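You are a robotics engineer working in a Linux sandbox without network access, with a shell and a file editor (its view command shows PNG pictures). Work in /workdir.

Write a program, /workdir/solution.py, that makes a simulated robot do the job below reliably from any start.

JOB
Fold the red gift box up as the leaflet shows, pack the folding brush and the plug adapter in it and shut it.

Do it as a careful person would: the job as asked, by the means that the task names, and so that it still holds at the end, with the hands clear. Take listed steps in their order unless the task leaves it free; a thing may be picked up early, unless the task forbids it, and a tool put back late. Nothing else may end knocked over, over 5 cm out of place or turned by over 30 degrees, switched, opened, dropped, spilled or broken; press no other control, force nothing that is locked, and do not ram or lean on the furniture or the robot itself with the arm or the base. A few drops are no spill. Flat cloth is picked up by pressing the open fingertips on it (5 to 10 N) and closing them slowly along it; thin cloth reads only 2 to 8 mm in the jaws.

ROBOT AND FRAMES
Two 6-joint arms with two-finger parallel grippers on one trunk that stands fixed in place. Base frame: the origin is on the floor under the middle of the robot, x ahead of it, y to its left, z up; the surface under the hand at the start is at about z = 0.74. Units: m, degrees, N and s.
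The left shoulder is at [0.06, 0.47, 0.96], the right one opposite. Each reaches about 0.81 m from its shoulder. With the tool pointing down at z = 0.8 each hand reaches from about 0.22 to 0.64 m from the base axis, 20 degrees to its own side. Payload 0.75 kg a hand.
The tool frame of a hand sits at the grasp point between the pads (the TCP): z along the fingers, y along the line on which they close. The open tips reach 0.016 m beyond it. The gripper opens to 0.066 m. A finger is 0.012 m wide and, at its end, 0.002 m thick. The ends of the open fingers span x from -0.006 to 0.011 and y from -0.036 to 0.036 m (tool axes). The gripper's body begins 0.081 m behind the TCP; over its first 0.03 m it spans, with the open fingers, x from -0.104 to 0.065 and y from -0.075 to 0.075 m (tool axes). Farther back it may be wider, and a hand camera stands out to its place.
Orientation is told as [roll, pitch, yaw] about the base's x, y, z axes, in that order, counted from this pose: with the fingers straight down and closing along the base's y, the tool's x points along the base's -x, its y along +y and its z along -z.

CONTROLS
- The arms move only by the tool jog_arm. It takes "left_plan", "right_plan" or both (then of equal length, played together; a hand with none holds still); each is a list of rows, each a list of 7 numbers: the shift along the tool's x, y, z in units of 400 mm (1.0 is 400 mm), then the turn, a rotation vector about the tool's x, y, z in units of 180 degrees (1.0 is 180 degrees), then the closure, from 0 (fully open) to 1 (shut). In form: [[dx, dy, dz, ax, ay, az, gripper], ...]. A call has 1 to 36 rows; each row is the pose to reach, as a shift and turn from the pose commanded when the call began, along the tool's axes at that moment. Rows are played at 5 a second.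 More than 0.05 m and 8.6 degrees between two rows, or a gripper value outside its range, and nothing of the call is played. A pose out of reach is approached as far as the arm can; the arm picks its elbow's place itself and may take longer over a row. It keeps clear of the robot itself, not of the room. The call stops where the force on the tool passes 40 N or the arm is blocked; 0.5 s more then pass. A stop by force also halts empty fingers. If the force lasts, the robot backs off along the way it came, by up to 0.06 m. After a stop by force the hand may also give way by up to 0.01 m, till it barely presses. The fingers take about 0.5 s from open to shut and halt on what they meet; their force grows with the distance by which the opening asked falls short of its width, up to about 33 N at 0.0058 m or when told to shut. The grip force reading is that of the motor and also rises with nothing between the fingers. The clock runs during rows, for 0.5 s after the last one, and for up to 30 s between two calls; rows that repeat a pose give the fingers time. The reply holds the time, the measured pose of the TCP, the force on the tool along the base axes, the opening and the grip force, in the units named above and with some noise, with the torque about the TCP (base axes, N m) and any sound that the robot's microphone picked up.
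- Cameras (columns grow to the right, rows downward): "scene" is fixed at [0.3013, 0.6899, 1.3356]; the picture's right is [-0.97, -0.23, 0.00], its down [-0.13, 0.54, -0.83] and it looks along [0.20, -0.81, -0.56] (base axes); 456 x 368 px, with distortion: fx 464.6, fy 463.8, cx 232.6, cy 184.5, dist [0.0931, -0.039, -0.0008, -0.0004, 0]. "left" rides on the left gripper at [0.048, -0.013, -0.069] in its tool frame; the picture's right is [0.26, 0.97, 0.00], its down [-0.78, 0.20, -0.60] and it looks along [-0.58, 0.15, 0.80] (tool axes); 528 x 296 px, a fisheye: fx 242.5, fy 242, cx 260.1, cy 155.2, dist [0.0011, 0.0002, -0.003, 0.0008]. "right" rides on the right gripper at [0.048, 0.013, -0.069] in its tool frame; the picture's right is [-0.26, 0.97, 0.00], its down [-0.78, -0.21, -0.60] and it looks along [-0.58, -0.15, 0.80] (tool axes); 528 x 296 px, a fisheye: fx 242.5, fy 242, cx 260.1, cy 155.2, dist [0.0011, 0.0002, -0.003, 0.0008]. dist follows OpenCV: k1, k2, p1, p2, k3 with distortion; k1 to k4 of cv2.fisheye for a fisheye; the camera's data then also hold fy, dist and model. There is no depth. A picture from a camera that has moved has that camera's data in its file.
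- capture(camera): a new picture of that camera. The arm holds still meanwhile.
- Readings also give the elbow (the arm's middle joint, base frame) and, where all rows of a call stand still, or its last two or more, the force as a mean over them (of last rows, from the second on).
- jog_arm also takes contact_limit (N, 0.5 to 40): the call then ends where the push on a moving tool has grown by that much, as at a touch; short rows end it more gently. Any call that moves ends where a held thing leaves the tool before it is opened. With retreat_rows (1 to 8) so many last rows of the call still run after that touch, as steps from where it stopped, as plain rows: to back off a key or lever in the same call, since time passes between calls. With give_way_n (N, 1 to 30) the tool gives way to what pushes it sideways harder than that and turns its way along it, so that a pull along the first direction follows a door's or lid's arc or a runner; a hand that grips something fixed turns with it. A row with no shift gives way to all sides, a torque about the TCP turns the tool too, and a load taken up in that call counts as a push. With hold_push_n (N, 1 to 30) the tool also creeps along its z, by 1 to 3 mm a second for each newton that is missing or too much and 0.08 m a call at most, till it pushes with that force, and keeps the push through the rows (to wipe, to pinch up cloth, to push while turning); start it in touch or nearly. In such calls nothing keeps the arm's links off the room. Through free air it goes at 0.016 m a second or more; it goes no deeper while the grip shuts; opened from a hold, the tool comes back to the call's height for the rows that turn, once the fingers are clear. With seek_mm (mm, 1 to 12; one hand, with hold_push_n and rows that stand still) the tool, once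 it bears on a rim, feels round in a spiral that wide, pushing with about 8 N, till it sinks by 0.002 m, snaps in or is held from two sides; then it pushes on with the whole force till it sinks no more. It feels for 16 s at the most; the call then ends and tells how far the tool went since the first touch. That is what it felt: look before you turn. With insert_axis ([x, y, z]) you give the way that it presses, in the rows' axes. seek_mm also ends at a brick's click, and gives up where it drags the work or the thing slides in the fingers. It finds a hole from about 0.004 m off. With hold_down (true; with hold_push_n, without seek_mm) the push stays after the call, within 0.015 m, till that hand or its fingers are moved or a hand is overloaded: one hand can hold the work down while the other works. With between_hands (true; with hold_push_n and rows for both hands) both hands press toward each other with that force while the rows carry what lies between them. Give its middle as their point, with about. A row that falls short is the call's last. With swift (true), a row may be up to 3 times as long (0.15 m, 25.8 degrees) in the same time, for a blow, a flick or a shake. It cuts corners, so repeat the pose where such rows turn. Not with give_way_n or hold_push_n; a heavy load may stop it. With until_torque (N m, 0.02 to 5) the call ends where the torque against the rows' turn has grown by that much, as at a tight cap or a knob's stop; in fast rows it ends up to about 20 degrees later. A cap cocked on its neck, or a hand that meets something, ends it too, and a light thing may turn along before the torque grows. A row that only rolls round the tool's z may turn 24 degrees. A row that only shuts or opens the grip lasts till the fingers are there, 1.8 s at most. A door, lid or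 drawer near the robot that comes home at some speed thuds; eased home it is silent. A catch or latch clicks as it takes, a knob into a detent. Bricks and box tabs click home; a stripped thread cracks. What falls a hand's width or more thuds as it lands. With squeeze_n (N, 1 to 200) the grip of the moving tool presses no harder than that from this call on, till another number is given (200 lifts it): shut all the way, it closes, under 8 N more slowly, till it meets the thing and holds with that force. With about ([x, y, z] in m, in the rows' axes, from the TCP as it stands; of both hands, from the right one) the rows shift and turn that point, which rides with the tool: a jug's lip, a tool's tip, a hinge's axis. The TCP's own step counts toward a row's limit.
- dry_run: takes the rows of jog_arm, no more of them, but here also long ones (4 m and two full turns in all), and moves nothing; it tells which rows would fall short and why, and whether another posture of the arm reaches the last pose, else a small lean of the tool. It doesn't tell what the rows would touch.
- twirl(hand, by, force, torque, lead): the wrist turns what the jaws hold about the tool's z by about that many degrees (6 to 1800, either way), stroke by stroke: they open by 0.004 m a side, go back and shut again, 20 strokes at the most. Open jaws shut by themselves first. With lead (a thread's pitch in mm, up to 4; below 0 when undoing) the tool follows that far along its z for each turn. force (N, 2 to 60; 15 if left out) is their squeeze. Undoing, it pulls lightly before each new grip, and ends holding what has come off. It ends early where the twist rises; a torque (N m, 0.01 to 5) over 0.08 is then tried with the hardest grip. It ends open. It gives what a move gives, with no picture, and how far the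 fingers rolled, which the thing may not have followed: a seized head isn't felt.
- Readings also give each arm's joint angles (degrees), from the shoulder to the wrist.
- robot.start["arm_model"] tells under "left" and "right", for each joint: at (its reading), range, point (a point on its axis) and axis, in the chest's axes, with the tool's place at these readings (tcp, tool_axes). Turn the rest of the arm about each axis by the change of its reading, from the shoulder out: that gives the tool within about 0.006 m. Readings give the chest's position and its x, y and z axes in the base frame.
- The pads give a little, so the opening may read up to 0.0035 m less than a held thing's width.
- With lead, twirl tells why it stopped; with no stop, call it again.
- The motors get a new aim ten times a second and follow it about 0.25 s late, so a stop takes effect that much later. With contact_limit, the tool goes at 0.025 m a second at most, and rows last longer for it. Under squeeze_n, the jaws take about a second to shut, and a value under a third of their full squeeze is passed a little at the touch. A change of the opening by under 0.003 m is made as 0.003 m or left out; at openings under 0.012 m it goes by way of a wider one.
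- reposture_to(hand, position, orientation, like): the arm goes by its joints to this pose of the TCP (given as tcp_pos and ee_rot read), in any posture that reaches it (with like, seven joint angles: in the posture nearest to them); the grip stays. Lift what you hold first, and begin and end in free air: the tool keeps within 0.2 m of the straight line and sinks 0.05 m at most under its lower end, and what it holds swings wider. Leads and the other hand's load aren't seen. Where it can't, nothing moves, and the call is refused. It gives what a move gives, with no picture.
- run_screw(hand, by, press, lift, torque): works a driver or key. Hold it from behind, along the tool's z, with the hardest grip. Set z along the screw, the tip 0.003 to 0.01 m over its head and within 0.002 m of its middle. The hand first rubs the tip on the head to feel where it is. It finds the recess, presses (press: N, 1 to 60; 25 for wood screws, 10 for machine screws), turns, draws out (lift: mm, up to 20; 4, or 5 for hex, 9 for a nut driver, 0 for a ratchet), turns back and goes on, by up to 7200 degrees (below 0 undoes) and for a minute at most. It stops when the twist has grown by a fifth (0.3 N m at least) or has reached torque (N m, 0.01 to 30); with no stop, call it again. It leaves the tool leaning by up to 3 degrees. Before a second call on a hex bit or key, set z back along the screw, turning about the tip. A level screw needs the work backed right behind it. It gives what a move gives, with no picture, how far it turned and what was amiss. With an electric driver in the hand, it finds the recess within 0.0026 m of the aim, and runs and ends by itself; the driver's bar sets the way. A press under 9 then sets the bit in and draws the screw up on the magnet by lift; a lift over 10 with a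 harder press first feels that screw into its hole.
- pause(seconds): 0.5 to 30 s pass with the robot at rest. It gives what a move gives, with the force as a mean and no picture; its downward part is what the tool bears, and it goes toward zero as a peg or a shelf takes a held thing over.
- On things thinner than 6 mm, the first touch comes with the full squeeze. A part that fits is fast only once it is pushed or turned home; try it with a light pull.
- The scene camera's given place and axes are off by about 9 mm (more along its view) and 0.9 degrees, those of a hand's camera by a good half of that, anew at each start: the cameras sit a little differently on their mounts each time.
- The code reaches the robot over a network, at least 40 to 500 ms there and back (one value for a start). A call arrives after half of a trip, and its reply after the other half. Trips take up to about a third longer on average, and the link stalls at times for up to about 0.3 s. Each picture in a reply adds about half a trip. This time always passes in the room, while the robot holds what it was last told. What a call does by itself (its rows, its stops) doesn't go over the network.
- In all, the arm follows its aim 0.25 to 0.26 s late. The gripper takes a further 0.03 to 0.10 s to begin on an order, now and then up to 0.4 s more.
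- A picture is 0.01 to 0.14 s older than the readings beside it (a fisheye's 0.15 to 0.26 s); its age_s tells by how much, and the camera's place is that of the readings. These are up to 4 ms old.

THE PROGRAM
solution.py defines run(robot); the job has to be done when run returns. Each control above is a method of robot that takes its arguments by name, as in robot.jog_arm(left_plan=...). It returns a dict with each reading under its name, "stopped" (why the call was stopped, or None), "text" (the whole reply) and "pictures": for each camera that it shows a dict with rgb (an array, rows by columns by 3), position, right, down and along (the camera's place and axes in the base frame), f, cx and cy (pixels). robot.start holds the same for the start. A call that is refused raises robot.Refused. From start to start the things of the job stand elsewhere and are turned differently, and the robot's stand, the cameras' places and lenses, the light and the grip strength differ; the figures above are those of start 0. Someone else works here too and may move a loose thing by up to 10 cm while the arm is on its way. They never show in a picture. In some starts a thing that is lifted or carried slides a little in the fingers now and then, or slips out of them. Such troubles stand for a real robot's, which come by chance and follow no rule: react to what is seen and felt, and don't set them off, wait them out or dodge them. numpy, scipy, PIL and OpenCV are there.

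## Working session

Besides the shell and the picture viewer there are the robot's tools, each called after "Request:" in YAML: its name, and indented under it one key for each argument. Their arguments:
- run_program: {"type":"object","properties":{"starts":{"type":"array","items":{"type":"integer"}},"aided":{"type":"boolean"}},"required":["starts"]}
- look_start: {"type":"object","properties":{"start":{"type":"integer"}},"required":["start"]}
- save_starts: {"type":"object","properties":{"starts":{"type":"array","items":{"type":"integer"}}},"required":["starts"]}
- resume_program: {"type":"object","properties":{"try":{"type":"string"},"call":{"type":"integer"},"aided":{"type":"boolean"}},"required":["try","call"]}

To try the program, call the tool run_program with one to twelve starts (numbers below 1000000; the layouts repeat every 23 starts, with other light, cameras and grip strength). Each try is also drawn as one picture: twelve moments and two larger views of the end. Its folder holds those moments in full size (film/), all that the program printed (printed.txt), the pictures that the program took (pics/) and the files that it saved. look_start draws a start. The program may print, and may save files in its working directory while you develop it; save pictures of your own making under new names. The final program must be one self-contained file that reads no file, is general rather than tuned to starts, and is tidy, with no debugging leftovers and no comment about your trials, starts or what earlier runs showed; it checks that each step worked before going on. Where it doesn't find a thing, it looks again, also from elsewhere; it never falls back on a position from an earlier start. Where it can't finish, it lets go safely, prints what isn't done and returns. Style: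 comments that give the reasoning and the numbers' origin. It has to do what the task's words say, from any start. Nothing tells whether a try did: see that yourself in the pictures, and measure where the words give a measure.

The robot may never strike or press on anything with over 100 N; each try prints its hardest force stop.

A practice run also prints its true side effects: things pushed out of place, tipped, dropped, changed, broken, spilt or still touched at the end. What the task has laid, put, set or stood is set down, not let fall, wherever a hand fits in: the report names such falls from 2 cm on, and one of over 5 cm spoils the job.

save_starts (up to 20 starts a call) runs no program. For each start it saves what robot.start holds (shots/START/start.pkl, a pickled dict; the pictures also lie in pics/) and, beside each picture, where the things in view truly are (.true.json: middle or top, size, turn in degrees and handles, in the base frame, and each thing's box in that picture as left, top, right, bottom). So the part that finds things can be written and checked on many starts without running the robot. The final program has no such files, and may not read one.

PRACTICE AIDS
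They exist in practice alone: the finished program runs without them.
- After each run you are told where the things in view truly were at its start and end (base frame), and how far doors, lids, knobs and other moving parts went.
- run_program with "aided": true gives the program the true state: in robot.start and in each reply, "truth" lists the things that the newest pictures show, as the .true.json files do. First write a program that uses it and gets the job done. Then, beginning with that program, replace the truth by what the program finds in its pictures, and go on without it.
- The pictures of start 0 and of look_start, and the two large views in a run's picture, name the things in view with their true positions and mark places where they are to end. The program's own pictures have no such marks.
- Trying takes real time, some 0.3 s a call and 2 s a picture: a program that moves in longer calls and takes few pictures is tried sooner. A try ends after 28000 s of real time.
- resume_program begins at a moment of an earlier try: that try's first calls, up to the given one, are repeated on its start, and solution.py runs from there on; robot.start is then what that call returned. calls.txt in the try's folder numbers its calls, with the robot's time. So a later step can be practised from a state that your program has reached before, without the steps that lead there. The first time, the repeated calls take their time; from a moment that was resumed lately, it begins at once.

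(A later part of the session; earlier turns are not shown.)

```bash
cd /workdir && cat runs/066_start1/dev.txt | cut -c1-200 | tail -62; grep -n "def " explib.py exp2.py | cut -c1-140
```

```text
291 station R ('right_front_ear', 1)
294  glance l 0.000 1.1 1.1 0.1
300   grip r off [ 1.3 -0.4 -0.3] F [-0.  0.  2.] gap 2.7 (391 -53 -35.7) RS=85 RFE=-13 RBE=-13 LS~86 LFE~-7
312 look 0.001 0.001 (392 -53 -35.4) RBE=-14 LS=84 LFE=-7 | err -0 -1 -0.2 
312 station R ('left_front_ear', -1)
315  glance l 0.000 0.2 0.9 -0.1
321   grip r off [ 0.6 -1.7 -0.9] F [ 1. -1.  2.] gap 2.4 (392 -53 -35.4) RBE=-13 LS=83 LFE=-8
333 look 0.001 0.001 (392 -52 -35.7) RBE=-14 LS=85 | err -0 -1 -0.2 
336  glance r 0.000 -0.4 0.6 0.2
338   grip r off [ 1.2  0.6 -0. ] F [1. 4. 1.] gap 1.8 (391 -51 -35.7) RBE=-13 LS=86
341  shifted (310 -70 -40.0) RBE=-14 LS=84 | err -0 -1 0.3 
341 station R ('right_back_ear', 1)
344  glance l 0.000 0.2 -0.1 -0.5
352   grip r off [ 0.4 -1.  -3.8] F [-0. -4.  1.] gap 2.4 (310 -69 -40.4) RBE=-13 LS=86
364 look 0.007 0.007 (309 -69 -40.6) RBE=92 LS=85 | err -0 -1 -0.1 RBE+5
MARK s3 364 pics 67 wall 335 cpu 33 sim 754
== 3 raise the front wall
367  glance r 0.000 0.2 1.3 -0.1
369   grip r off [ 0.5 -1.5 -2. ] F [0. 0. 1.] gap 2.4 (308 -68 -40.7) LS=86
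372  shifted (340 -50 -30.0) RBE=92 LS=84 | err 1 -2 -0.0 RBE+5
372 station R -1
376  glance r 0.000 0.8 1.0 -0.3
378   anchor 8.1 13.8  err 1 -1 -0.4 RBE+5
383   grip r off [ 0.3 -0.6 -0.1] F [ 1.  2. 12.] gap 61.2 (348 -34 -29.9) LS=86
388   grip r off [ 0.4  0.1 -0.1] F [-1. -4. 18.] gap 56.1 (349 -32 -30.0) inner=21 LS=86
395   grip r off [-0.6  6.4 -0.2] F [ 0.  4. 11.] gap 13.2 (349 -33 -30.5) rim=11 inner=72 LS=85
401   grip r off [-1.9  5.1  0.1] F [ 0.  1. 12.] gap 2.1 (353 -26 -30.6) inner=89 LS=85
401   anchor 2.0 3.5  err -2 -6 0.3 rim+45 RBE+6 inner-89
419 look 0.001 0.001 (354 -26 -30.2) front=39 rim=35 inner=16 RBE=92 LS=84 | err -0 -1 -0.1 front-8 rim+36 RBE+6 inner-26
MARK s4 419 pics 71 wall 398 cpu 36 sim 885
== 4 roll the inner wall over
Traceback (most recent call last):
  File "/workdir/devlib.py", line 2171, in run
    try: body(b,robot.start['time_s']>0.5)
         ~~~~^^^^^^^^^^^^^^^^^^^^^^^^^^^^^
  File "/workdir/devlib.py", line 2174, in body
    def body(b,resumed): chain(b,resumed)
                         ~~~~~^^^^^^^^^^^
  File "/workdir/devlib.py", line 2166, in chain
    print('==',k,what); b.persist(step,names,done); b.stage=k+1; b.mark('s%d'%(k+1))
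                        ~~~~~~~~~^^^^^^^^^^^^^^^^^
  File "/workdir/devlib.py", line 1464, in persist
    step(self, todo)
    ~~~~^^^^^^^^^^^^
  File "/workdir/devlib.py", line 1663, in roll_inner_wall
    arm, spin, hold = bench.station(ways, holds(bench.box, BASE_PLACES, 10))
                      ~~~~~~~~~~~~~^^^^^^^^^^^^^^^^^^^^^^^^^^^^^^^^^^^^^^^^^
  File "/workdir/devlib.py", line 2149, in station
    r=super().station(*a); print(s.calls,'station',r[0].hand[0].upper(),r[1] if len(str(r[1]))<40 else ''); return r
  File "/workdir/devlib.py", line 1394, in station
    self.shift_box(self.better_place(options, scenery), scenery)
    ~~~~~~~~~~~~~~^^^^^^^^^^^^^^^^^^^^^^^^^^^^^^^^^^^^^^^^^^^^^^
  File "/workdir/devlib.py", line 2151, in shift_box
    super().shift_box(goal,sc); print(s.calls,' shifted',s.diff())
    ~~~~~~~~~~~~~~~~~^^^^^^^^^
  File "/workdir/devlib.py", line 1354, in shift_box
    for grips in (wall_grips(self.box), holds(self.box, [(0, 0), (0, 185)][:1 + (not self.box["back"])], 66, (12,))):
                  ~~~~~~~~~~^^^^^^^^^^
  File "/workdir/devlib.py", line 1260, in wall_grips
    for name, spin in product(SIDES + ["front"] * (box["inner"] > 80), (1, -1)):
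                                      ~~~~~~~~~~^~~~~~~~~~~~~~~~~~~~~
TypeError: can't multiply sequence by non-int of type 'numpy.bool'
explib.py:1:def ready(b,s):
explib.py:6:def reach(b,a,T,gap=None):
explib.py:11:def best(a,f,**cands):
explib.py:17:def shut(b,a,T,push,n=10):
explib.py:21:def ratchet(b,a,name,along,goal,leans=(0,),L=57,top=50,keep=False):
explib.py:24:    def P(roll,gap,out=0,up=0): return straddle(H,roll,gap,at=(out,along,up),**k)
explib.py:40:def pinch(box,name,at,spin=1,lean=0,z=(1,0)):
explib.py:44:def ear(b,a,name,goal=150,r=38,depth=13):
explib.py:46:    def P(e,spin,s=88): return pinch(B.copy(**{side:s,name:e}),name,(sx*(146.5-depth),sy*(63.2+r)),spin,z=(-sx,0))
explib.py:57:def poke(a,p,tilt=0,az=None,spin=0):
explib.py:62:def hold(b,a,at,tilt=25,gap=40,push=6):
explib.py:65:def away(b,a):
explib.py:68:def drag(b,a,at,goal,tilt=0,az=None):
explib.py:73:def drag(b,a,at,goal,tilt=0,az=None):
explib.py:78:def cup(B,keys,spin,n=6):
explib.py:88:def find_hold(b,a,work,gaps,ats,gap=10):
explib.py:98:def hold_at(b,a,T,gap=10,push=8):
explib.py:100:def cup(B,keys,spin,n=6,s=44):
explib.py:110:def overbend(b,a,name,goal=151,r=47,along=0,push=12):
explib.py:112:    def P(s,spin):
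explib.py:122:def ratchet_rim(b,a,top=50):
explib.py:126:    def P(roll,gap,out=0,up=0): return straddle(H,roll,gap,at=(out,along,up),**k)
explib.py:140:def curl(b,a,name,along,goal=158,D=58,r=32,push=10):
explib.py:142:    def key(w,r):
explib.py:147:    def P(roll,gap,up=0): return straddle(H,roll,gap,at=(-D,along,up),**k)
explib.py:153:def ratchet2(b,a,name,at,L,goal=100,top=45,keep=False,push=14,sq=8):
explib.py:157:    def P(roll,gap,out=0,up=0): return straddle(H,roll,gap,at=(out,along,up),**k)
explib.py:170:def carry(b,a,goal):
explib.py:176:def thing(b,name):
explib.py:179:def item_frame(t):
explib.py:181:def grip(lean,roll,spin): return move(0,0,5)@turn(1,lean)@turn(0,roll)@turn(2,spin)@DOWN@move(-3,0,-16)
explib.py:182:def pack(b,name,at,width):
explib.py:197:def recrease(b,a,goal=116):
explib.py:199:    def P(f,spin): return pinch(B.copy(flap=f),'flap',(0,246.6+12),spin,z=(0,-1))
explib.py:204:def both(b,paths,gap=None,push=(0.,0.),step=.012,hold=0):
explib.py:206:def wingtip(B,k,d,w,off=0,tilt=50,spin=0):
explib.py:209:def recrease(b,a,goal=116):
explib.py:211:    def P(f,spin,lean): return pinch(B.copy(flap=f),'flap',(-spin*lean*.8,246.6+14),spin,lean,z=(0,-1))
explib.py:216:def clamp(b,a,roll=35,x=0):
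explib.py:218:    def P(spin,gap): return straddle(B.F@move(x,-63,50)@turn(2,-90),-roll,gap,spin=spin,at=(-gap*np.cos(np.radians(roll))/2-3,
explib.py:221:def corner_cup(B,back,lid,spin,phi=65,g=28,emin=40,emax=85,x=0):
explib.py:226:def wing_cup(B,k,back,lid,wing,spin,d=92,w=25,g=45,rho=36,off=0,top=158):
explib.py:233:def wingtip(B,k,back,lid,wing,d=88,w=27,off=0,tilt=72,az=15,spin=0):
explib.py:236:def rewing(b,a,name,goal=121):
explib.py:238:    def P(f,spin,lean): return pinch(B.copy(**{name:f}),name,(k*(87+17),123.8+68),spin,lean,z=(-k,0))
explib.py:247:def crease_lid(b):
explib.py:258:def raise_back(b,k):
explib.py:261:    def P(f,psi=0):
explib.py:270:def corner_cup(B,back,lid,phi,spin,g=26,emin=40,emax=80,x=0):
explib.py:275:def crease_lid(b):
explib.py:285:def flapcup(B,k,back,lid,rho,spin,phi=54,s=8,g=64,xu=47.5,up=0):
explib.py:289:def two_tips(U,W,ahead,spin):
explib.py:293:def lidcup(B,k,back,lid,out,spin,az=0,phi=54,s=8,d=88,n=36,xu=47.5,xw=86,up=0,g=64):
explib.py:299:def light_crease(b,keys=((30,0),(65,0),(88,0),(88,20),(80,32),(66,50))):
explib.py:308:def _grid(poly,step=12):
explib.py:313:def card_points(box,names=PANELS):
explib.py:315:def reach(b,a,T,gap=None):
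explib.py:329:def away(b,a):
explib.py:331:def light_crease(b,keys=((30,0),(65,0),(88,0),(89,18),(89,32),(78,42),(68,50))):
explib.py:340:def tuck(B,lid,phi,over,lean,spin,x=15,s=33,g=62,off=0):
explib.py:347:def backstop(B,y,tilt,az,spin,x=-10):
explib.py:350:def reach(b,a,T,gap=None):
explib.py:353:    def ways(T,g):
explib.py:374:def backcup(B,lid,lean,spin,x=-35,d=48,g=60,y=68,up=0):
exp2.py:1:def body(b,resumed):
exp2.py:4:    def P(k,*q,**v): return lidcup(B,k,*q,-k,15,phi=phi,**v)
exp2.py:10:    def P(l,f,o,s=33,**v): return tuck(B,l,f,o,28,1,s=s,x=20,**v)
exp2.py:17:    def Q(l): return poke(L,apply(B.copy(lid=l).frames()['lid'],mm(15,123.8+108,0)),28)
```

```bash
cd /workdir && sed -n '17,39p;98,169p' explib.py; grep -l "ratchet_rim(b" runs/*/devlib_used.py; for r in 034 037 040; do echo == $r; sed -n '/^def body/,$p' runs/${r}_start8/devlib_used.py | tail -30; done
```

```text
def shut(b,a,T,push,n=10):
    for i in range(6):
        g=a.gap; b.go(a,T,push=push,gap=0,hold=4,squeeze_n=n)
        if abs(a.gap-g)<1.5 or a.gap<4: break
def ratchet(b,a,name,along,goal,leans=(0,),L=57,top=50,keep=False):
    k=best(a,lambda **k:straddle(hinge(b.true,name),np.linspace(-3,top,8),at=(-4,along,0),**k),spin=(1,-1),lean=leans)
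    H=hinge(b.true,name); m=min(8,(66-L)/2); W=L+2*m
    def P(roll,gap,out=0,up=0): return straddle(H,roll,gap,at=(out,along,up),**k)
    reach(b,a,P(-2.6,W,-m,25),W)
    b.go(a,P(-2.6,W,-m,0),step=.008); b.go(a,P(-2.6,W,-m,0),push=10,hold=1); b.tell(a,'press')
    for stroke in range(4):
        r=-2.6 if stroke==0 else 0
        shut(b,a,P(r,(L-3,L-10,20,10)[stroke],1.5),10); b.tell(a,'grip'); g=a.gap
        if keep and g<10: return k
        rel=90 if g<10 else 2.6 if stroke==0 else np.degrees(np.arccos(min(1,(g+3)/L)))
        t1=min(top,goal-rel); done=goal-rel<=top or g<10
        b.go(a,*[P(t,g,1.5 if g>10 else -1.5,0 if g>10 else 4) for t in np.linspace(0,t1,10)],push=8 if g>10 else 2,hold=25); b.tell(a,'rolled')
        if done: break
        b.go(a,P(t1,66,1.5),push=8,gap=66,hold=3)
        b.go(a,*[P(t,66,0) for t in np.linspace(t1,0,10)],push=8); b.tell(a,'back')
    t2=max(0,0.6*(rel+t1)-90)
    b.go(a,*[P(t,g,-1.5,4) for t in np.linspace(t1,t2,8)])
    b.go(a,P(t2,40,-12,4),gap=40,hold=6,squeeze_n=200); b.go(a,P(t2,40,-12,70)); b.tell(a,'off')
def hold_at(b,a,T,gap=10,push=8):
    reach(b,a,move(0,0,15)@T,gap); b.go(a,T,step=.008); b.go(a,T,push=push,hold=1); b.tell(a,'hold')
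def cup(B,keys,spin,n=6,s=44):
    out=[];gaps=[]
    for k0,k1 in zip(keys,keys[1:]):
        for t in np.linspace(0,1,n+1)[1:]:
            f,r,i,rho,free=np.array(k0)*(1-t)+np.array(k1)*t
            fr=B.copy(front=f,rim=r,inner=i).frames(); p=apply(fr['inner'],mm(0,-130.5-s,0))
            h=apply(inv(fr['front']),p)[2]*1000; g=min(64,(h+free)/np.cos(np.radians(rho-(90-f))))
            H=B.F@move(*apply(inv(B.F),p)*1000)@turn(2,-90)
            out.append(straddle(H,-rho,g,spin=spin)); gaps.append(g)
    return np.array(out),np.array(gaps)
def overbend(b,a,name,goal=151,r=47,along=0,push=12):
    B=b.true; H=hinge(B,name)@move(0,0,-1.5)
    def P(s,spin):
        p=apply(turn(1,-s),mm(r,0,-1.5))*1000
        return straddle(H,0,40,spin=spin,at=(p[0]-40,along,p[2]))
    k=best(a,lambda spin:np.array([P(s,spin) for s in (60,90,120,150)]),spin=(1,-1))
    s0=B.v[name]-10
    reach(b,a,move(0,0,25)@P(s0,**k),40); b.go(a,P(s0,**k))
    b.go(a,*[P(s,**k) for s in np.linspace(s0,135,10)]); b.tell(a,'135')
    n=(H@turn(1,-goal))[:3,2]
    b.go(a,P(goal,**k),push=push*n,step=.003,hold=30); b.tell(a,'pressed')
    b.go(a,*[P(s,**k) for s in np.linspace(135,75,8)]); b.go(a,move(0,0,30)@a.goal); b.tell(a,'off')
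def ratchet_rim(b,a,top=50):
    name='rim'; L=63.5; along=0
    k=best(a,lambda **k:straddle(hinge(b.true,name),np.linspace(-3,top,8),at=(-4,along,0),**k),spin=(1,-1))
    H=hinge(b.true,name)
    def P(roll,gap,out=0,up=0): return straddle(H,roll,gap,at=(out,along,up),**k)
    reach(b,a,P(-7,66,3,30),66)
    b.go(a,P(-7,66,3,5),step=.008,hold=1); b.tell(a,'down')
    b.go(a,P(-7,66,-10,5),push=-4*H[:3,0],step=.003,hold=1); b.tell(a,'slid')
    d=apply(inv(H),a.now[:3,3])-apply(inv(H),P(-7,66,-2.5,5)[:3,3]); H=H@pose(p=[d[0],0,0]); print(d*1000)
    b.go(a,P(-7,66,-2.5,5),hold=1); b.tell(a,'eased')
    b.go(a,P(-2.6,66,-2.5,0),push=3,step=.003,degrees=1.5); b.go(a,a.goal,push=14,hold=1); b.tell(a,'press')
    for stroke in range(4):
        r=-2.6 if stroke==0 else 0
        shut(b,a,P(r,(L,L-10,20,10)[stroke],(-1,0,0,0)[stroke]),14 if stroke==0 else 10,8 if stroke==0 else 10); b.tell(a,'grip'); g=a.gap
        if g<10: return k
        b.go(a,*[P(t,g,-1) for t in np.linspace(0,top,10)],push=10,hold=25); b.tell(a,'rolled')
        b.go(a,P(top,66,-1),push=8,gap=66,hold=3)
        b.go(a,*[P(t,66,-3) for t in np.linspace(top,0,10)],push=8); b.tell(a,'back')
def curl(b,a,name,along,goal=158,D=58,r=32,push=10):
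    H=hinge(b.true,name)
    def key(w,r):
        p=apply(move(0,0,-1.5)@turn(1,-w),mm(r,0,-1.5))*1000; d=np.array([p[0]+D,p[2]])
        return np.degrees(np.arctan2(d[1],d[0])),np.linalg.norm(d)
    w0=b.true.v[name]; ws=np.linspace(100,goal,14); keys=[(0,66),(15,66),(28,66)]+[key(w,r) for w in ws]
    k=best(a,lambda **k:straddle(H,np.linspace(0,36,5),at=(-D,along,0),**k),spin=(1,-1))
    def P(roll,gap,up=0): return straddle(H,roll,gap,at=(-D,along,up),**k)
    reach(b,a,move(-4*H[0,0]*0,0,0)@P(0,66,65),66); b.go(a,P(0,66),step=.008); b.go(a,P(0,66),push=push,hold=1); b.tell(a,'press')
    g=np.minimum([x[1] for x in keys],66); T=np.array([P(x[0],y) for x,y in zip(keys,g)]); print(np.array(keys).T)
    b.play(a,a.ik(T[:9]),gap=g[:9],push=push,hold=1); b.tell(a,'half')
    b.play(a,a.ik(T[9:]),gap=g[9:],push=push,hold=30); b.tell(a,'curled')
    b.play(a,a.ik(T[::-1]),gap=g[::-1],push=push); b.go(a,P(0,66,70)); b.tell(a,'off')
def ratchet2(b,a,name,at,L,goal=100,top=45,keep=False,push=14,sq=8):
    H=hinge(b.true,name); along=apply(inv(H)@b.true.frames()[PANELS[name][0]],mm(*at,0))[1]*1000
    k=best(a,lambda **k:straddle(H,np.linspace(-3,top,8),at=(-4,along,0),**k),spin=(1,-1))
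    m=min(8,(66-L)/2); W=L+2*m
    def P(roll,gap,out=0,up=0): return straddle(H,roll,gap,at=(out,along,up),**k)
    reach(b,a,P(-2.8,W,-m,25),W)
    b.go(a,P(-2.8,W,-m,0),step=.008); b.go(a,a.goal,push=push,hold=1); b.tell(a,'press')
    for stroke in range(5):
        r=-2.8 if stroke==0 else 0
        shut(b,a,P(r,(L+3,L-5,20,10,10)[stroke],-3),push,sq); b.tell(a,'grip'); g=a.gap
        if g<10: break
        b.go(a,*[P(t,g,-3) for t in np.linspace(r,top,14)],push=push,hold=20); b.tell(a,'rolled')
        b.go(a,P(top,66,-3),push=8,gap=66,hold=3)
        b.go(a,*[P(t,66,-3) for t in np.linspace(top,0,10)],push=8); b.tell(a,'back')
    if keep: return k
    b.go(a,*[P(t,g,-1.5,4) for t in np.linspace(0,goal-88,10)],push=2,hold=25); b.tell(a,'root')
    b.go(a,P(0,g,-3,2)); b.go(a,P(0,50,-8,2),gap=50,hold=6,squeeze_n=200); b.go(a,P(0,50,-8,70)); b.tell(a,'off')
runs/033_start8/devlib_used.py
runs/034_start8/devlib_used.py
runs/035_start8/devlib_used.py
runs/036_start8/devlib_used.py
runs/037_start8/devlib_used.py
runs/038_start8/devlib_used.py
runs/039_start8/devlib_used.py
runs/040_start8/devlib_used.py
runs/041_start8/devlib_used.py
runs/042_start8/devlib_used.py
runs/043_start8/devlib_used.py
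runs/044_start8/devlib_used.py
runs/045_start8/devlib_used.py
runs/046_start8/devlib_used.py
runs/047_start8/devlib_used.py
runs/048_start8/devlib_used.py
runs/049_start8/devlib_used.py
runs/050_start8/devlib_used.py
runs/051_start8/devlib_used.py
runs/052_start8/devlib_used.py
runs/053_start8/devlib_used.py
runs/054_start8/devlib_used.py
runs/055_start8/devlib_used.py
runs/056_start8/devlib_used.py
runs/057_start8/devlib_used.py
runs/058_start8/devlib_used.py
runs/059_start8/devlib_used.py
runs/060_start8/devlib_used.py
runs/061_start8/devlib_used.py
runs/062_start8/devlib_used.py
runs/063_start8/devlib_used.py
== 034
def body(b,resumed):
    L,R=b.arms
    b.go(R,move(0,0,100)@R.goal)
    k=ratchet_rim(b,R); b.mark('rimpinch')
    B=b.true; G=R.now; H=hinge(B,'front')@move(0,0,-1.5); p=apply(inv(H),apply(G,mm(3,0,16)))
    def P(f):
        tip=apply(H@turn(1,-f),p); T=H@turn(1,-f*0.12)@inv(H)@G; T[:3,3]+=tip-apply(T,mm(3,0,16)); return T
    Th=find_hold(b,L,np.array([P(f) for f in (0,30,60,75,92)]+[move(0,0,70)@P(60)]),3,[(x,y) for x in(-30,0,30) for y in (10,25)])
    hold_at(b,L,Th)
    b.go(R,*[P(f) for f in np.linspace(0,90,22)],hold=25); b.tell(R,'raised')
    b.go(R,*[P(f) for f in np.linspace(90,60,8)]); b.go(R,R.goal,gap=50,hold=5,squeeze_n=200); b.go(R,move(0,0,75)@R.goal); b.tell(R,'off'); b.picture(); b.mark('front')
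== 037
def body(b,resumed):
    L,R=b.arms
    b.picture(R); B=b.true; k=dict(spin=-1); print(brief(B))
    keys=[(39,30,7,28,30),(80,40,7,28,20),(82,66,10,28,10),(84,83,15,25,4),(86,90,25,14,3),(88,95,35,0,3),(88,95,50,0,4),(88,95,64,0,4)]
    T,g=cup(B,keys[:1]*2,**k); b.go(R,move(0,-20,45)@T[0],gap=g[0]); b.go(R,move(0,-10,0)@T[0])
    for j in range(len(keys)-1):
        T,g=cup(B,keys[j:j+2],n=6,s=(44,44,44,45,47,49,50)[j],**k); b.play(R,R.ik(T),gap=g,hold=2,push=3*(j>1)); b.tell(R,str(keys[j+1]))
        print(apply(inv(B.F)@T[-1],mm(3,g[-1]/2,16))*1000,g[-1])
        if j==2: b.go(L,L.goal@move(0,0,-40)); away(b,L)
    def Q(y,z,gap): return straddle(B.F@move(0,y,z)@turn(2,-90),0,gap,**k)
    b.go(R,Q(-41,6,31),gap=31,step=.003,push=3,hold=2); b.tell(R,'down'); b.mark('down')
    for gap in (25,20,16,12.5):
        b.go(R,Q(-69.5+gap,6,gap),gap=gap,step=.004,hold=3); b.tell(R,'gap')
    shut(b,R,R.goal,0,12); b.tell(R,'squeezed'); b.mark('squeezed')
    b.go(R,R.goal,gap=14,hold=6,squeeze_n=200); b.tell(R,'eased')
    b.go(R,R.goal,gap=64,hold=6,squeeze_n=200); b.go(R,move(0,0,110)@R.goal); b.tell(R,'off'); b.picture(R); b.picture(); b.mark('rolled')
== 040
def body(b,resumed):
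    L,R=b.arms; B=b.true.copy(x=.3348,y=-.0589,yaw=-.6); k=dict(spin=-1)
    def Q(y,z,gap): return straddle(B.F@move(0,y,z)@turn(2,-90),0,gap,**k)
    b.go(R,Q(-41,9,31))
    for gap in (25,20,16,12.5):
        try: b.go(R,Q(-69.5+gap,9,gap),gap=gap,step=.004,hold=3)
        except Trouble as e: print(e)
        b.tell(R,'gap')
    b.mark('closed')
    shut(b,R,R.goal,0,6); b.tell(R,'squeezed'); G=R.goal
    for d,f in((2,5),(4,10),(5,15),(5,22)):
        b.go(R,move(0,0,-d)@G,push=f,step=.002,hold=3); b.tell(R,'down')
    b.go(R,R.goal,gap=64,hold=6,squeeze_n=200); b.tell(R,'eased')
    b.go(R,move(0,0,80)@R.goal); b.tell(R,'off'); b.picture(R); b.mark('rolled')
```

```bash
cd /workdir && cut -c1-200 runs/034_start8/printed.txt | head -24; echo; cut -c1-160 runs/055_start8/printed.txt | head -48; sed -n 1,48p runs/066_start1/dev.txt | cut -c1-160
```

```text
best [(23.62114061557167, {'spin': -1}), (23.048921867315105, {'spin': 1})]
222 down r tip [   3.  -158.8    5.2] off [-0.   0.4  1.2] 0.2 F [1.6 0.8 3.7] gap 65.5 (0.3298 -0.0783 -0.4) 
223 slid r tip [   2.5 -154.4    5.6] off [-1.8  8.   1.6] 1.1 F [-3.4 -3.6  2.5] gap 65.5 (0.3292 -0.0620 -0.6) 
[-15.5  -1.7   1.6]
224 eased r tip [   2.9 -154.6    5. ] off [-1.1  0.1  1. ] 0.2 F [-4.4 -4.9  5.3] gap 65.5 (0.3292 -0.0618 -0.5) 
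226 press r tip [   2.9 -154.3    1.7] off [-1.1  0.7  0.2] 0.1 F [-3.2 -2.  17.5] gap 65.5 (0.3292 -0.0618 -0.5) 
227 grip r tip [   2.9 -154.2    1.7] off [-1.   1.   0.2] 0.1 F [-1.6 -0.8 14.8] gap 65.0 (0.3292 -0.0618 -0.5) 
229 rolled r tip [   3.2 -145.2   26.9] off [ 0.1  0.9 -0.9] 0.7 F [-5.3 -8.9 16.7] gap 58.1 (0.3294 -0.0600 -0.3) inner=14
231 back r tip [   2.9 -159.6    3.7] off [ 1.2 -0.2  0.7] 0.3 F [3.2 3.1 3.1] gap 66.0 (0.3302 -0.0570 -0.0) 
233 grip r tip [   3.3 -155.     3.7] off [ 1.2 -0.9  0.7] 0.4 F [-1.1 -3.4 13.2] gap 56.9 (0.3298 -0.0590 -0.0) 
235 rolled r tip [   3.1 -143.6   25.6] off [1.3 1.  1. ] 0.9 F [-5.5 -9.  19.6] gap 55.2 (0.3301 -0.0589 -0.0) inner=18
237 back r tip [   1.7 -158.4    3.7] off [0.6 0.8 0.7] 0.2 F [3.3 4.3 3.6] gap 66.0 (0.3298 -0.0571 0.3) inner=5
239 grip r tip [   1.8 -150.5    3.9] off [ 2.7 -5.8  0.9] 0.8 F [-1.5 -6.8 17.2] gap 52.3 (0.3327 -0.0518 0.1) inner=5
241 rolled r tip [   1.3 -141.    22.9] off [0.8 4.9 0.1] 1.1 F [-3.7 -5.6 17.5] gap 47.3 (0.3331 -0.0560 -0.6) inner=23
243 back r tip [  -0.7 -158.2    3.6] off [-0.5  2.7  0.6] 0.2 F [3.5 5.5 1.3] gap 66.0 (0.3327 -0.0553 -0.2) inner=9
247 grip r tip [  -0.5 -127.4    3.7] off [0.6 4.8 0.7] 0.5 F [-1.  -0.1  8.5] gap 5.0 (0.3347 -0.0590 -0.6) inner=20
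MARK rimpinch 247
holds [(9, 5, 80, (30, 25), 15, -110, 180), (8, 4, 56, (0, 25), 25, -90, 180), (8, 2, 56, (-30, 10), 25, -90, 180), (8, -7, 56, (30, 25), 25, -70, 180), (7, 1, 56, (30, 10), 25, -90, 180), (7, 7, 56, 
252 hold l tip [27.4 22.4  3.1] off [-1.6 -0.2 -0.6] 0.4 F [ 2.1 -3.7 12.7] gap 10.3 (0.3347 -0.0592 -0.7) inner=19
254 raised r tip [ -0.3 -68.8  61.6] off [ 0.3 -4.2 -0.9] 0.9 F [-4.5 -8.4  0.9] gap 2.9 (0.3348 -0.0589 -0.7) front=88 inner=4
257 off r tip [  0.1 -95.8 130. ] off [ 0.6 -0.7 -0.4] 0.3 F [-0.9 -1.  -3. ] gap 49.7 (0.3348 -0.0589 -0.7) front=49 inner=7
MARK front 258

best [(21.114857818195787, {'spin': -1}), (15.56503283285053, {'spin': 1})]
315 press l tip [-112.6  198.7    1.6] off [-0.6 -0.4  0.2] 0.2 F [ 1.7 -0.4 17. ] gap 65.8 (0.3908 -0.1464 3.4) front=90 rim=81 inner~98
318 grip l tip [-107.9  199.3    1.4] off [-2.3 -0.5 -0.3] 0.8 F [-4.2  5.2 16.7] gap 52.8 (0.3876 -0.1463 3.9) front=90 rim=81 inner~98
319 rolled l tip [-99.4 199.   21.1] off [-1.8 -0.9 -0.3] 1.7 F [-6.   6.8 21.4] gap 49.2 (0.3878 -0.1464 4.0) front=90 rim=81 inner~98 wingL=52
321 back l tip [-115.3  198.8    3.4] off [-0.5 -0.7  0.4] 0.4 F [ 2.7 -6.8  3.2] gap 66.0 (0.3899 -0.1463 3.8) front=90 rim=81 inner~98 wingL=26
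323 grip l tip [-105.4  199.     2.7] off [-3.2 -0.  -0.3] 0.7 F [-3.7  3.2 18.5] gap 46.1 (0.3895 -0.1448 4.3) front=90 rim=81 inner~98 wingL=26
324 rolled l tip [-97.2 198.6  18.5] off [-0.9 -0.7 -0.6] 1.3 F [-8.6 10.9 22.6] gap 41.0 (0.3899 -0.1452 4.3) front=90 rim=81 inner~98 wingL=74
326 back l tip [-118.1  198.8    3.2] off [ 0.6 -0.6  0.2] 0.5 F [ 2.9 -6.6  2.5] gap 66.0 (0.3931 -0.1464 3.6) front=90 rim=81 inner~98 wingL=41
329 grip l tip [-86.4 198.4   2.9] off [ 8.2 -0.8 -0.1] 0.6 F [ 1.7 -1.1 12.5] gap 2.9 (0.3907 -0.1472 3.2) front~90 rim=81 inner~98 wingL=84
331 root l tip [-87.9 198.6   8.8] off [ 0.5 -1.6  1. ] 0.9 F [-1.6  0.6  4. ] gap 9.6 (0.3933 -0.1474 3.5) front~90 rim=81 inner~98 wingL=118 UP1,1
334 off l tip [-105.5  198.1   72.6] off [-0.4 -1.1 -0.4] 0.3 F [-1.   0.2 -3. ] gap 49.7 (0.3919 -0.1465 3.4) front=90 rim=81 inner~98 wingL=68
MARK wingL 335
best [(38.08450695953341, {'spin': -1}), (30.844292013646427, {'spin': 1})]
344 carried r tip [  1.6 -65.1  24.7] off [-0.1  0.4 -0.3] 0.2 F [ 4.9  3.4 -3.6] gap 8.9 (0.3463 -0.1475 2.9) front=90 rim=81 inner=100 wingL=68 UP1,0
best [(16.730857792397295, {'spin': 1}), (-99.0, {'spin': -1})]
354 press l tip [111.4 198.6   1.5] off [-0.8 -0.4  0.2] 0.5 F [ 1.4 -2.6 18.5] gap 65.0 (0.3462 -0.1476 2.9) front~90 rim~81 inner~98 wingL=68
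356 grip l tip [108.  198.9   1.8] off [-0.7 -0.2  0.1] 0.4 F [ 4.6 -4.6  7.6] gap 57.1 (0.3478 -0.1474 2.7) front~90 rim~81 inner~98 wingL=68
357 rolled l tip [ 86.4 199.9   4.8] off [-11.    2.5 -18. ] 2.2 F [ 0.5 -2.4  7. ] gap 0.7 (0.3502 -0.1444 2.1) front~90 rim~81 inner~98 wingR=6 wingL=68
359 back l tip [119.3 199.9   3.4] off [4.2 2.8 0.4] 0.4 F [-4.   5.3 10. ] gap 65.8 (0.3478 -0.1454 2.7) front~90 rim~81 inner~98 wingR=6 wingL=68
361 grip l tip [112.  199.8   3.4] off [3.5 4.1 0.4] 0.6 F [ 7.6 -6.1  7.1] gap 49.2 (0.3457 -0.1451 3.2) front~90 rim~81 inner~98 wingR=6 wingL=68
362 rolled l tip [105.1 199.5  20.3] off [0.9 3.9 0.1] 1.1 F [-1.6  3.3 21.9] gap 45.8 (0.3450 -0.1450 3.3) front~90 rim~81 inner~98 wingR=50 wingL=68
364 back l tip [122.3 198.3   3.3] off [2.  2.5 0.3] 0.3 F [-6.3  6.7 11.8] gap 66.0 (0.3444 -0.1453 3.3) front~90 rim~81 inner~98 wingR=22 wingL=68
366 grip l tip [110.4 198.4   3.5] off [4.8 5.2 0.5] 0.7 F [ 4.  -2.1  7.6] gap 43.7 (0.3408 -0.1451 4.6) front~90 rim~81 inner~98 wingR=22 wingL=68
367 rolled l tip [102.9 197.5  18.8] off [-3.5 -0.2  0.5] 1.4 F [-3.8  4.5 22.9] gap 41.8 (0.3437 -0.1487 4.1) front~90 rim~81 inner~98 wingR=67 wingL=68
369 back l tip [121.4 195.7   3.1] off [-2.9 -1.8  0.1] 0.4 F [-7.1  6.8 11.5] gap 66.0 (0.3423 -0.1483 3.8) front~90 rim~81 inner~98 wingR=32 wingL=68
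371 grip l tip [107.  196.8   3.2] off [2.  3.6 0.2] 0.5 F [1.1 0.6 8.2] gap 38.2 (0.3378 -0.1461 5.1) front~90 rim~81 inner~98 wingR=35 wingL=68
372 rolled l tip [ 99.7 195.9  16. ] off [-6.5 -3.1 -0.3] 1.1 F [-3.4  1.7 20.1] gap 33.6 (0.3397 -0.1492 3.4) front~90 rim~81 inner~98 wingR=85 wingL=68
374 back l tip [120.5 195.1   3. ] off [-4.8 -4.3 -0. ] 0.6 F [-5.3  4.4 10. ] gap 66.0 (0.3393 -0.1491 3.2) front~90 rim~81 inner~98 wingR=47 wingL=68
377 grip l tip [ 88.3 195.6   3.2] off [-8.5 -1.1  0.2] 0.8 F [-1.1 -0.6 10. ] gap 2.6 (0.3378 -0.1454 2.7) front~90 rim~81 inner~98 wingR=86 wingL=68
378 root l tip [ 88.9 195.    6.4] off [-1.5 -0.8 -1.5] 0.4 F [ 1.3 -2.1  4.5] gap 7.7 (0.3427 -0.1448 3.0) front~90 rim~81 inner~98 wingR=122 wingL=68
381 off l tip [106.4 195.2  72.6] off [ 0.5  0.4 -0.4] 0.1 F [-1.5 -0.  -2.8] gap 50.4 (0.3444 -0.1435 2.9) front~90 rim~81 inner~98 wingR=70 wingL=68
MARK wingR 382
best [(33.808134651572516, {'spin': -1}), (33.26536682106754, {'spin': 1})]
391 carried r tip [  2.2 -65.   24.9] off [ 0.  -0.4 -0.1] 0.1 F [-4.6 -4.9  0.8] gap 8.9 (0.3308 -0.0582 7.8) front=90 rim=81 inner=99 wingR=70 wingL~68
best [(23.63530314730577, {'spin': 1}), (23.191410081525266, {'spin': -1})]
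401 press l tip [  0.2 270.5   2.4] off [-0.7  0.   0.9] 0.3 F [ 1.2 -0.2 20.1] gap 64.3 (0.3303 -0.0578 7.7) front~90 rim~81 inner~98 wingR=70 wingL=68
403 grip l tip [  0.  268.3   2.3] off [-0.7  0.3  0.6] 0.5 F [-2.8  5.6 17.9] gap 55.0 (0.3303 -0.0568 7.7) front~90 rim~81 inner~98 wingR=70 wingL=68
404 rolled l tip [ -0.  259.2  21.8] off [-1.  -2.3 -0.4] 1.1 F [-5.4 10.3 24.3] gap 50.4 (0.3308 -0.0567 7.9) front~90 rim~81 inner~98 flap=52 wingR=70 wingL=6
406 back l tip [  0.1 274.8   3.4] off [ 0.2 -1.8  0.4] 0.3 F [ 1.7 -5.6  2.1] gap 66.0 (0.3322 -0.0579 7.9) front~90 rim~81 inner~98 flap=26 wingR=70 wingL=68
408 grip l tip [  0.5 266.    3.2] off [0.6 1.2 0.2] 0.4 F [-2.9  6.6 18.8] gap 47.5 (0.3333 -0.0571 8.2) front~90 rim~81 inner~98 flap=27 wingR=70 wingL=68
409 rolled l tip [ -0.6 257.3  18.7] off [ 0.1 -2.5 -0.9] 1.1 F [-4.8  9.7 23.8] gap 41.5 (0.3330 -0.0573 8.0) front~90 rim~81 inner~98 flap=76 wingR=70 wingL=6
411 back l tip [  0.2 275.5   3.4] off [ 0.2 -1.5  0.4] 0.4 F [ 2.7 -4.9  0.9] gap 65.8 (0.3340 -0.0581 8.3) front~90 rim~81 inner~98 flap=41 wingR=70 wingL=68
414 grip l tip [  0.1 247.4   3.4] off [ 0.9 -6.   0.4] 0.7 F [ 0.5 -2.2 10.3] gap 2.6 (0.3333 -0.0577 8.0) front~90 rim~81 inner~98 flap=85 wingR=70 wingL=68
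MARK flap 414
slack 14.49231461886614
holds [(29, 14, 56, (-30, 10), 25, -130, 180), (28, 13, 56, (0, 25), 25, -90, 180), (28, 13, 56, (30, 10), 25, -70, 180), (28, 13, 56, (30, 25), 25, -70, 180), 
419 hold r tip [-31.8  12.3   4.8] off [-0.4  0.3  0.6] 0.5 F [-3.5 -2.8 11.9] gap 9.6 (0.3332 -0.0574 7.9) front=90 rim=81 inner=98 flap=85 wingR=70 wingL=68
421 raised l tip [ -1.3  50.9 182.2] off [-1.2  0.4 -2.7] 0.4 F [-3.8 10.6 -3.3] gap 2.4 (0.3334 -0.0563 8.2) front=90 rim=81 inner=98 back=90 lid=7 flap=-6 win
   find fold 0.72 [ 569.  -183.7]
   find plug 0.60 [648.7 150.1]
(360 -78 -28.0)  | err -1 -1 -0.2  edge -0.252
MARK s0 110 pics 35 wall 70 cpu 20 sim 181
== 0 raise the sides
110 station R ('right_side', -1)
114  glance r 0.000 -0.1 0.0 -0.1
118   grip r off [ 1.1 -0.1  0.5] F [4. 6. 8.] gap 62.1 (362 -77 -27.9) 
123   grip r off [ 6.5 -1.3  0.4] F [5. 7. 8.] gap 54.6 (360 -73 -28.7) 
128   grip r off [10.8 -4.3  0.4] F [5. 4. 7.] gap 54.3 (350 -70 -29.3) 
133   grip r off [11.9 -5.1  0.7] F [5. 4. 8.] gap 54.0 (346 -70 -29.5) 
139   grip r off [ 0.6 -2.9  0.2] F [1. 0. 9.] gap 0.0 (347 -68 -28.6) 
Starting the step over: the fingers shut over the card.
148 look 0.001 0.001 (346 -68 -29.0)  | err -1 -1 -0.2 
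148 station R ('right_side', -1)
152  glance r 0.000 0.7 0.8 -0.2
156   grip r off [ 3.4 -1.9  0.5] F [ 3.  3. 13.] gap 57.6 (347 -68 -28.7) 
161   grip r off [ 3.5 -1.2  0.5] F [3. 3. 8.] gap 50.1 (345 -67 -28.0) RS=23
167   grip r off [-9.9 -2.6 -0. ] F [-3. -2.  9.] gap 3.6 (340 -68 -28.8) RS=82
175 look 0.001 0.001 (340 -65 -29.3) RS=52 | err -1 -1 -0.3 
178  glance r 0.000 -0.1 0.9 -0.2
182   grip r off [-4.2  2.   5.8] F [-0.  1.  1.] gap 3.3 (334 -55 -29.5) RS=83
185  shifted (385 -50 -30.0) RS=52 | err 9 -9 -1.5 
187 station R ('left_side', 1)
191  glance r 0.008 0.0 0.0 0.0
Starting the step over: the box is not where it was.
199 look 0.001 0.001 (375 -42 -28.7) RS=52 | err -1 -0 -0.2 
201 station R ('left_side', 1)
205  glance r 0.007 -0.2 -0.6 -0.0
209   grip r off [-1.8 -0.3 -0.2] F [-2.  2. 15.] gap 57.6 (373 -40 -28.5) RS=53
214   grip r off [-2.9 -1.3 -0.3] F [-2.  7.  9.] gap 49.8 (374 -43 -29.5) RS=53 LS=24
220   grip r off [11.3 -2.4 -0. ] F [2. 3. 8.] gap 3.0 (376 -48 -29.4) RS=53 LS=85
230 look 0.001 0.001 (378 -45 -29.0) RS=51 LS=54 | err -1 -1 -0.3 
MARK s1 230 pics 48 wall 197 cpu 24 sim 452
== 1 set the sides upright
230 station R ('right_side', -1)
233  glance l 0.000 0.8 0.6 0.0
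249 look 0.001 0.001 (374 -42 -30.4) RFE=-14 RBE=-14 LS=53 | err -1 -0 -0.2 
249 station L ('left_side', 1)
252  glance r 0.018 1.9 -0.7 -0.2
268 look 0.002 0.002 (389 -52 -35.3) RFE=-13 RBE=-14 LS=84 LFE=-6 LBE=-7 | err -0 -1 -0.3 
MARK s2 268 pics 54 wall 235 cpu 27 sim 538
== 2 fold the ears in
270 station L ('left_back_ear', -1)
273  glance r 0.003 2.8 -1.4 -0.7
279   grip l off [-1.7  0.6 -2. ] F [-1.  0.  2.] gap 2.4 (389 -52 -35.3) RFE=-13 RBE~-13 LS=85 LFE=-7 LBE=-6
291 look 0.002 0.002 (391 -54 -35.9) RFE=-12 RBE=-14 LS=84 LFE=-7 | err 0 -1 -0.3 
291 station R ('right_front_ear', 1)
```

```bash
cd /workdir && for r in 035 036 037 040; do echo == $r; grep -v "^\[" runs/${r}_start8/printed.txt | cut -c1-190 | head -24; done
```

```text
== 035
(0.3348 -0.0589 -0.6) front=49 rim=30 inner=7
262 (80, 40, 7, 28, 20) r tip [  4.3 -76.1  85.7] off [ 1.2 -1.9  0.1] 0.4 F [-3.4 -4.5  0.8] gap 59.5 (0.3348 -0.0590 -0.7) front=79 rim=39 inner=11
263 (82, 66, 10, 28, 10) r tip [  4.5 -55.4  66.7] off [1.3 1.  2.2] 0.3 F [-3.4 -3.9  3.9] gap 62.6 (0.3348 -0.0590 -0.7) front=85 rim=56 inner=17
264 (84, 83, 15, 25, 4) r tip [  4.5 -47.1  50.4] off [1.3 1.3 3.2] 0.4 F [-3.5 -3.9  3.6] gap 60.0 (0.3348 -0.0590 -0.7) front=88 rim=72 inner=20
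269 (86, 90, 25, 18, 3) r tip [  4.4 -45.2  39. ] off [1.4 1.7 2.7] 0.5 F [-3.6 -4.7  3.7] gap 54.0 (0.3350 -0.0594 -0.8) front=89 rim=89 inner=20 earFR=92 earFL=92
270 (88, 95, 40, 10, 3) r tip [  4.5 -48.4  30.1] off [2.1 3.  4.8] 0.9 F [-2.5 -4.1  5.6] gap 44.4 (0.3356 -0.0574 -0.7) front=88 rim=97 inner=30
271 (89, 95, 60, 0, 3) r tip [  4.6 -54.9  23.8] off [2.1 3.7 4.7] 1.2 F [-2.6 -3.4  4.5] gap 30.5 (0.3356 -0.0557 -0.7) front=89 rim=97 inner=52
272 (89, 95, 78, 0, 3) r tip [  4.5 -58.6  20.3] off [1.2 5.1 5.6] 1.1 F [3.6 5.6 0.7] gap 22.1 (0.3347 -0.0571 -0.7) front=89 rim=95 inner=66
273 (90, 90, 90, 0, 3) r tip [  4.5 -59.3  20.6] off [1.1 6.6 6.1] 1.1 F [2.6 5.7 0.5] gap 19.7 (0.3347 -0.0572 -0.7) front=89 rim=88 inner=76
274 squeezed r tip [  4.7 -59.8  20.8] off [1.7 5.6 6.3] 1.2 F [3.  5.9 0.5] gap 19.7 (0.3347 -0.0578 -0.5) front=89 rim=87 inner=77
MARK squeezed 274
276 off r tip [  5.  -69.1 123.9] off [-0.  -0.3 -0.6] 0.3 F [ 0.8 -0.4 -3.1] gap 64.6 (0.3326 -0.0546 -0.4) front=51 rim=56 inner=42
MARK rolled 278
== 036
(0.3348 -0.0589 -0.6) front=49 rim=30 inner=7
262 (80, 40, 7, 28, 20) r tip [  3.8 -76.   85.5] off [ 0.7 -1.8 -0.1] 0.4 F [-3.6 -4.9  1.4] gap 59.5 (0.3348 -0.0590 -0.7) front=79 rim=39 inner=11
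263 (82, 66, 10, 28, 10) r tip [  4.4 -55.6  66.7] off [1.2 0.9 2.2] 0.2 F [-3.9 -3.8  3.7] gap 62.6 (0.3348 -0.0590 -0.7) front=84 rim=57 inner=17
264 (84, 83, 15, 25, 4) r tip [  4.2 -46.4  50. ] off [1.1 2.1 2.8] 0.4 F [-4.  -3.7  3.6] gap 60.0 (0.3348 -0.0589 -0.7) front=88 rim=72 inner=20
268 (86, 90, 25, 14, 3) r tip [  3.7 -45.7  41. ] off [1.3 1.3 2.9] 0.5 F [-3.3 -4.4  3.2] gap 53.0 (0.3355 -0.0594 -0.6) front=89 rim=88 inner=20 earFR=92 earFL=92
269 (88, 95, 35, 0, 3) r tip [  4.2 -46.7  36.6] off [2.  2.3 4.4] 0.8 F [-3.2 -5.2  4.9] gap 47.0 (0.3356 -0.0588 -0.5) front=89 rim=97 inner=24 earFL=91
270 down r tip [  3.8 -47.2   7.2] off [ 1.  -0.1  1.2] 0.4 F [-2.6 -5.1  5.2] gap 45.1 (0.3352 -0.0594 -0.7) front=90 rim=97 inner=40
MARK down 270
271 gap r tip [  3.8 -49.3   6.4] off [0.6 0.8 0.4] 0.6 F [ 3.7  6.3 -2.7] gap 39.6 (0.3343 -0.0598 -0.2) front=88 rim=96 inner=48 back=-2 UP4,4
272 gap r tip [  3.3 -49.5   6.5] off [-1.   0.6  0.5] 0.4 F [ 3.5  6.  -3.3] gap 39.4 (0.3333 -0.0648 -0.3) front=88 rim=95 inner=50 back=-2 UP4,4
273 gap r tip [  3.7 -49.8   6.5] off [-0.3  0.2  0.5] 0.3 F [ 3.7  6.1 -3.4] gap 39.1 (0.3338 -0.0684 -0.6) front=88 rim=94 inner=51 back=-2 UP4,4
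274 gap r tip [  3.7 -49.5   6.5] off [-0.6  1.7  0.5] 0.4 F [ 4.   6.4 -2.8] gap 38.9 (0.3336 -0.0697 -0.7) front=88 rim=93 inner=52 back=-2 UP4,4
275 gap r tip [  4.  -51.1   6.7] off [-0.5 -0.9  0.7] 0.4 F [ 1.8  3.3 -2.7] gap 37.0 (0.3332 -0.0724 -0.6) front=88 rim=84 inner=63 back=-2 UP4,4
278 squeezed r tip [  3.9 -55.3   6.9] off [-0.4 -1.   0.9] 0.3 F [ 1.6  3.1 -0.1] gap 27.6 (0.3333 -0.0681 -0.5) front=88 rim=55 inner=103 back=-2 UP5,4
MARK squeezed 278
279 eased r tip [  3.9 -56.7   7.1] off [ 0.5 -0.9  1.1] 0.4 F [ 2.4  3.3 -0.1] gap 23.8 (0.3342 -0.0666 -0.5) front=90 rim=39 inner=121 back=-2 UP5,4
281 off r tip [  6.4 -69.5 115.5] off [ 1.3 -1.4 -0.5] 0.3 F [-0.6  0.4 -2.7] gap 63.8 (0.3327 -0.0544 -0.5) front=51 rim=46 inner=68
MARK rolled 283
== 037
(0.3348 -0.0589 -0.6) front=49 rim=30 inner=7
262 (80, 40, 7, 28, 20) r tip [  4.1 -76.4  85.5] off [ 1.  -2.2 -0.1] 0.5 F [-3.4 -4.8  1.4] gap 59.5 (0.3348 -0.0589 -0.7) front=79 rim=39 inner=11
263 (82, 66, 10, 28, 10) r tip [  4.6 -56.1  66.4] off [1.4 0.4 1.9] 0.2 F [-3.9 -3.8  3.8] gap 62.9 (0.3348 -0.0589 -0.7) front=84 rim=57 inner=17
264 (84, 83, 15, 25, 4) r tip [  4.5 -48.7  47.3] off [ 1.4 -0.1  0.1] 0.2 F [-3.2 -3.6  3.6] gap 60.0 (0.3348 -0.0589 -0.7) front=86 rim=77 inner=20
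268 (86, 90, 25, 14, 3) r tip [  4.3 -47.3  37.3] off [ 1.1 -0.8 -0.3] 0.4 F [-3.4 -4.9  3.6] gap 54.2 (0.3348 -0.0594 -0.7) front=89 rim=92 inner=21 earFR=91 earFL=91
269 (88, 95, 35, 0, 3) r tip [  4.7 -45.5  31.4] off [1.5 0.5 1.1] 0.4 F [-2.9 -4.7  4.9] gap 48.2 (0.3347 -0.0606 -0.7) front=90 rim=98 inner=27 earFR=92 earFL=92
270 (88, 95, 50, 0, 4) r tip [  4.3 -48.6  21.3] off [1.1 1.9 1.4] 0.6 F [0.9 2.7 5.2] gap 42.0 (0.3348 -0.0601 -0.7) front=90 rim=98 inner=40 earFR=91 earFL=91
271 (88, 95, 64, 0, 4) r tip [  3.6 -54.2  14. ] off [0.3 1.4 1.4] 0.3 F [0.4 2.  5.4] gap 30.5 (0.3344 -0.0599 -0.6) front=90 rim=98 inner=57
272 down r tip [  3.8 -54.3   5.7] off [ 0.4 -1.2 -0.3] 0.4 F [0.9 1.  5.1] gap 30.7 (0.3344 -0.0624 -0.6) front=90 rim=98 inner=60
MARK down 272
273 gap r tip [  3.9 -56.1   5.5] off [ 0.5 -1.  -0.5] 0.2 F [2.3 3.6 4.2] gap 26.9 (0.3344 -0.0609 -0.6) front=89 rim=95 inner=66
274 gap r tip [  3.9 -58.6   5.8] off [ 0.3 -0.1 -0.2] 0.3 F [ 3.6  5.5 -3.4] gap 22.1 (0.3342 -0.0600 -0.5) front=89 rim=83 inner=83
Traceback (most recent call last):
  File "/workdir/devlib.py", line 519, in run
    try: body(b,robot.start['time_s']>0.5)
         ~~~~^^^^^^^^^^^^^^^^^^^^^^^^^^^^^
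  File "/workdir/devlib.py", line 673, in body
    b.go(R,Q(-69.5+gap,6,gap),gap=gap,step=.004,hold=3); b.tell(R,'gap')
    ~~~~^^^^^^^^^^^^^^^^^^^^^^^^^^^^^^^^^^^^^^^^^^^^^^^
  File "/workdir/devlib.py", line 306, in go
    self.play(arm, joints[1:], **how)
    ~~~~~~~~~^^^^^^^^^^^^^^^^^^^^^^^^
  File "/workdir/devlib.py", line 299, in play
    raise Trouble(f"the {arm.hand} arm was stopped: {reply['stopped']}")
== 040
the right arm was stopped: stopped in row 3 (right hand): the held thing left the tool; the commanded pose is now the measured one
274 gap r tip [  4.3 -58.2  10.9] off [0. 0. 0.] 0.0 F [ 2.8  4.6 -1.8] gap 23.5 (0.3349 -0.0577 -0.6) front=89 rim=85 inner=80
the right arm was stopped: stopped in row 4 (right hand): the held thing left the tool; the commanded pose is now the measured one
275 gap r tip [  4.6 -60.8  17.7] off [0. 0. 0.] 0.0 F [ 2.7  4.  -3.2] gap 20.4 (0.3364 -0.0534 -0.6) front=89 rim=75 inner=96
276 gap r tip [  4.8 -64.1  14.9] off [3.5 2.4 5.9] 1.1 F [0.4 1.3 2.2] gap 15.8 (0.3367 -0.0536 -0.6) front=90 rim=70 inner=108
277 gap r tip [  5.6 -63.4  17. ] off [4.2 5.  8. ] 1.4 F [ 3.6  5.2 -3.1] gap 12.7 (0.3367 -0.0535 -0.7) front=90 rim=70 inner=108
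MARK closed 277
279 squeezed r tip [  5.2 -65.   17.9] off [3.3 3.5 8.9] 1.3 F [2.7 3.4 0.1] gap 8.6 (0.3362 -0.0534 -0.7) front=90 rim=70 inner=110
280 down r tip [  5.4 -64.9  16.7] off [3.3 3.2 9.7] 1.3 F [-1.  -1.2 10.4] gap 8.6 (0.3360 -0.0538 -0.7) front=90 rim=71 inner=109
    281 SOUND heard: click, click
281 down r tip [  5.2 -64.7  15.4] off [ 3.1  3.4 10.4] 1.3 F [-1.5 -1.5 17.2] gap 8.6 (0.3360 -0.0537 -0.7) front=90 rim=81 inner=100
282 down r tip [  5.2 -64.7  11.6] off [3.2 3.3 7.6] 1.1 F [-1.5 -1.3 18.9] gap 8.9 (0.3360 -0.0539 -0.7) front=90 rim=81 inner=100
283 down r tip [  5.2 -64.7   8.1] off [3.1 3.3 4.1] 1.1 F [ 2.   3.8 18.4] gap 8.9 (0.3360 -0.0539 -0.7) front=90 rim=81 inner=100
284 eased r tip [  5.  -71.6   6.5] off [ 2.7 -2.4  2.5] 0.4 F [-1.9 -3.5  0.5] gap 63.8 (0.3358 -0.0529 -0.7) front=90 rim=81 inner=98
285 off r tip [  7.8 -68.3  91.9] off [5.5 0.7 7.8] 1.2 F [-0.1 -1.  -3.8] gap 63.8 (0.3358 -0.0529 -0.7) front=90 rim=81 inner=98
MARK rolled 286
```

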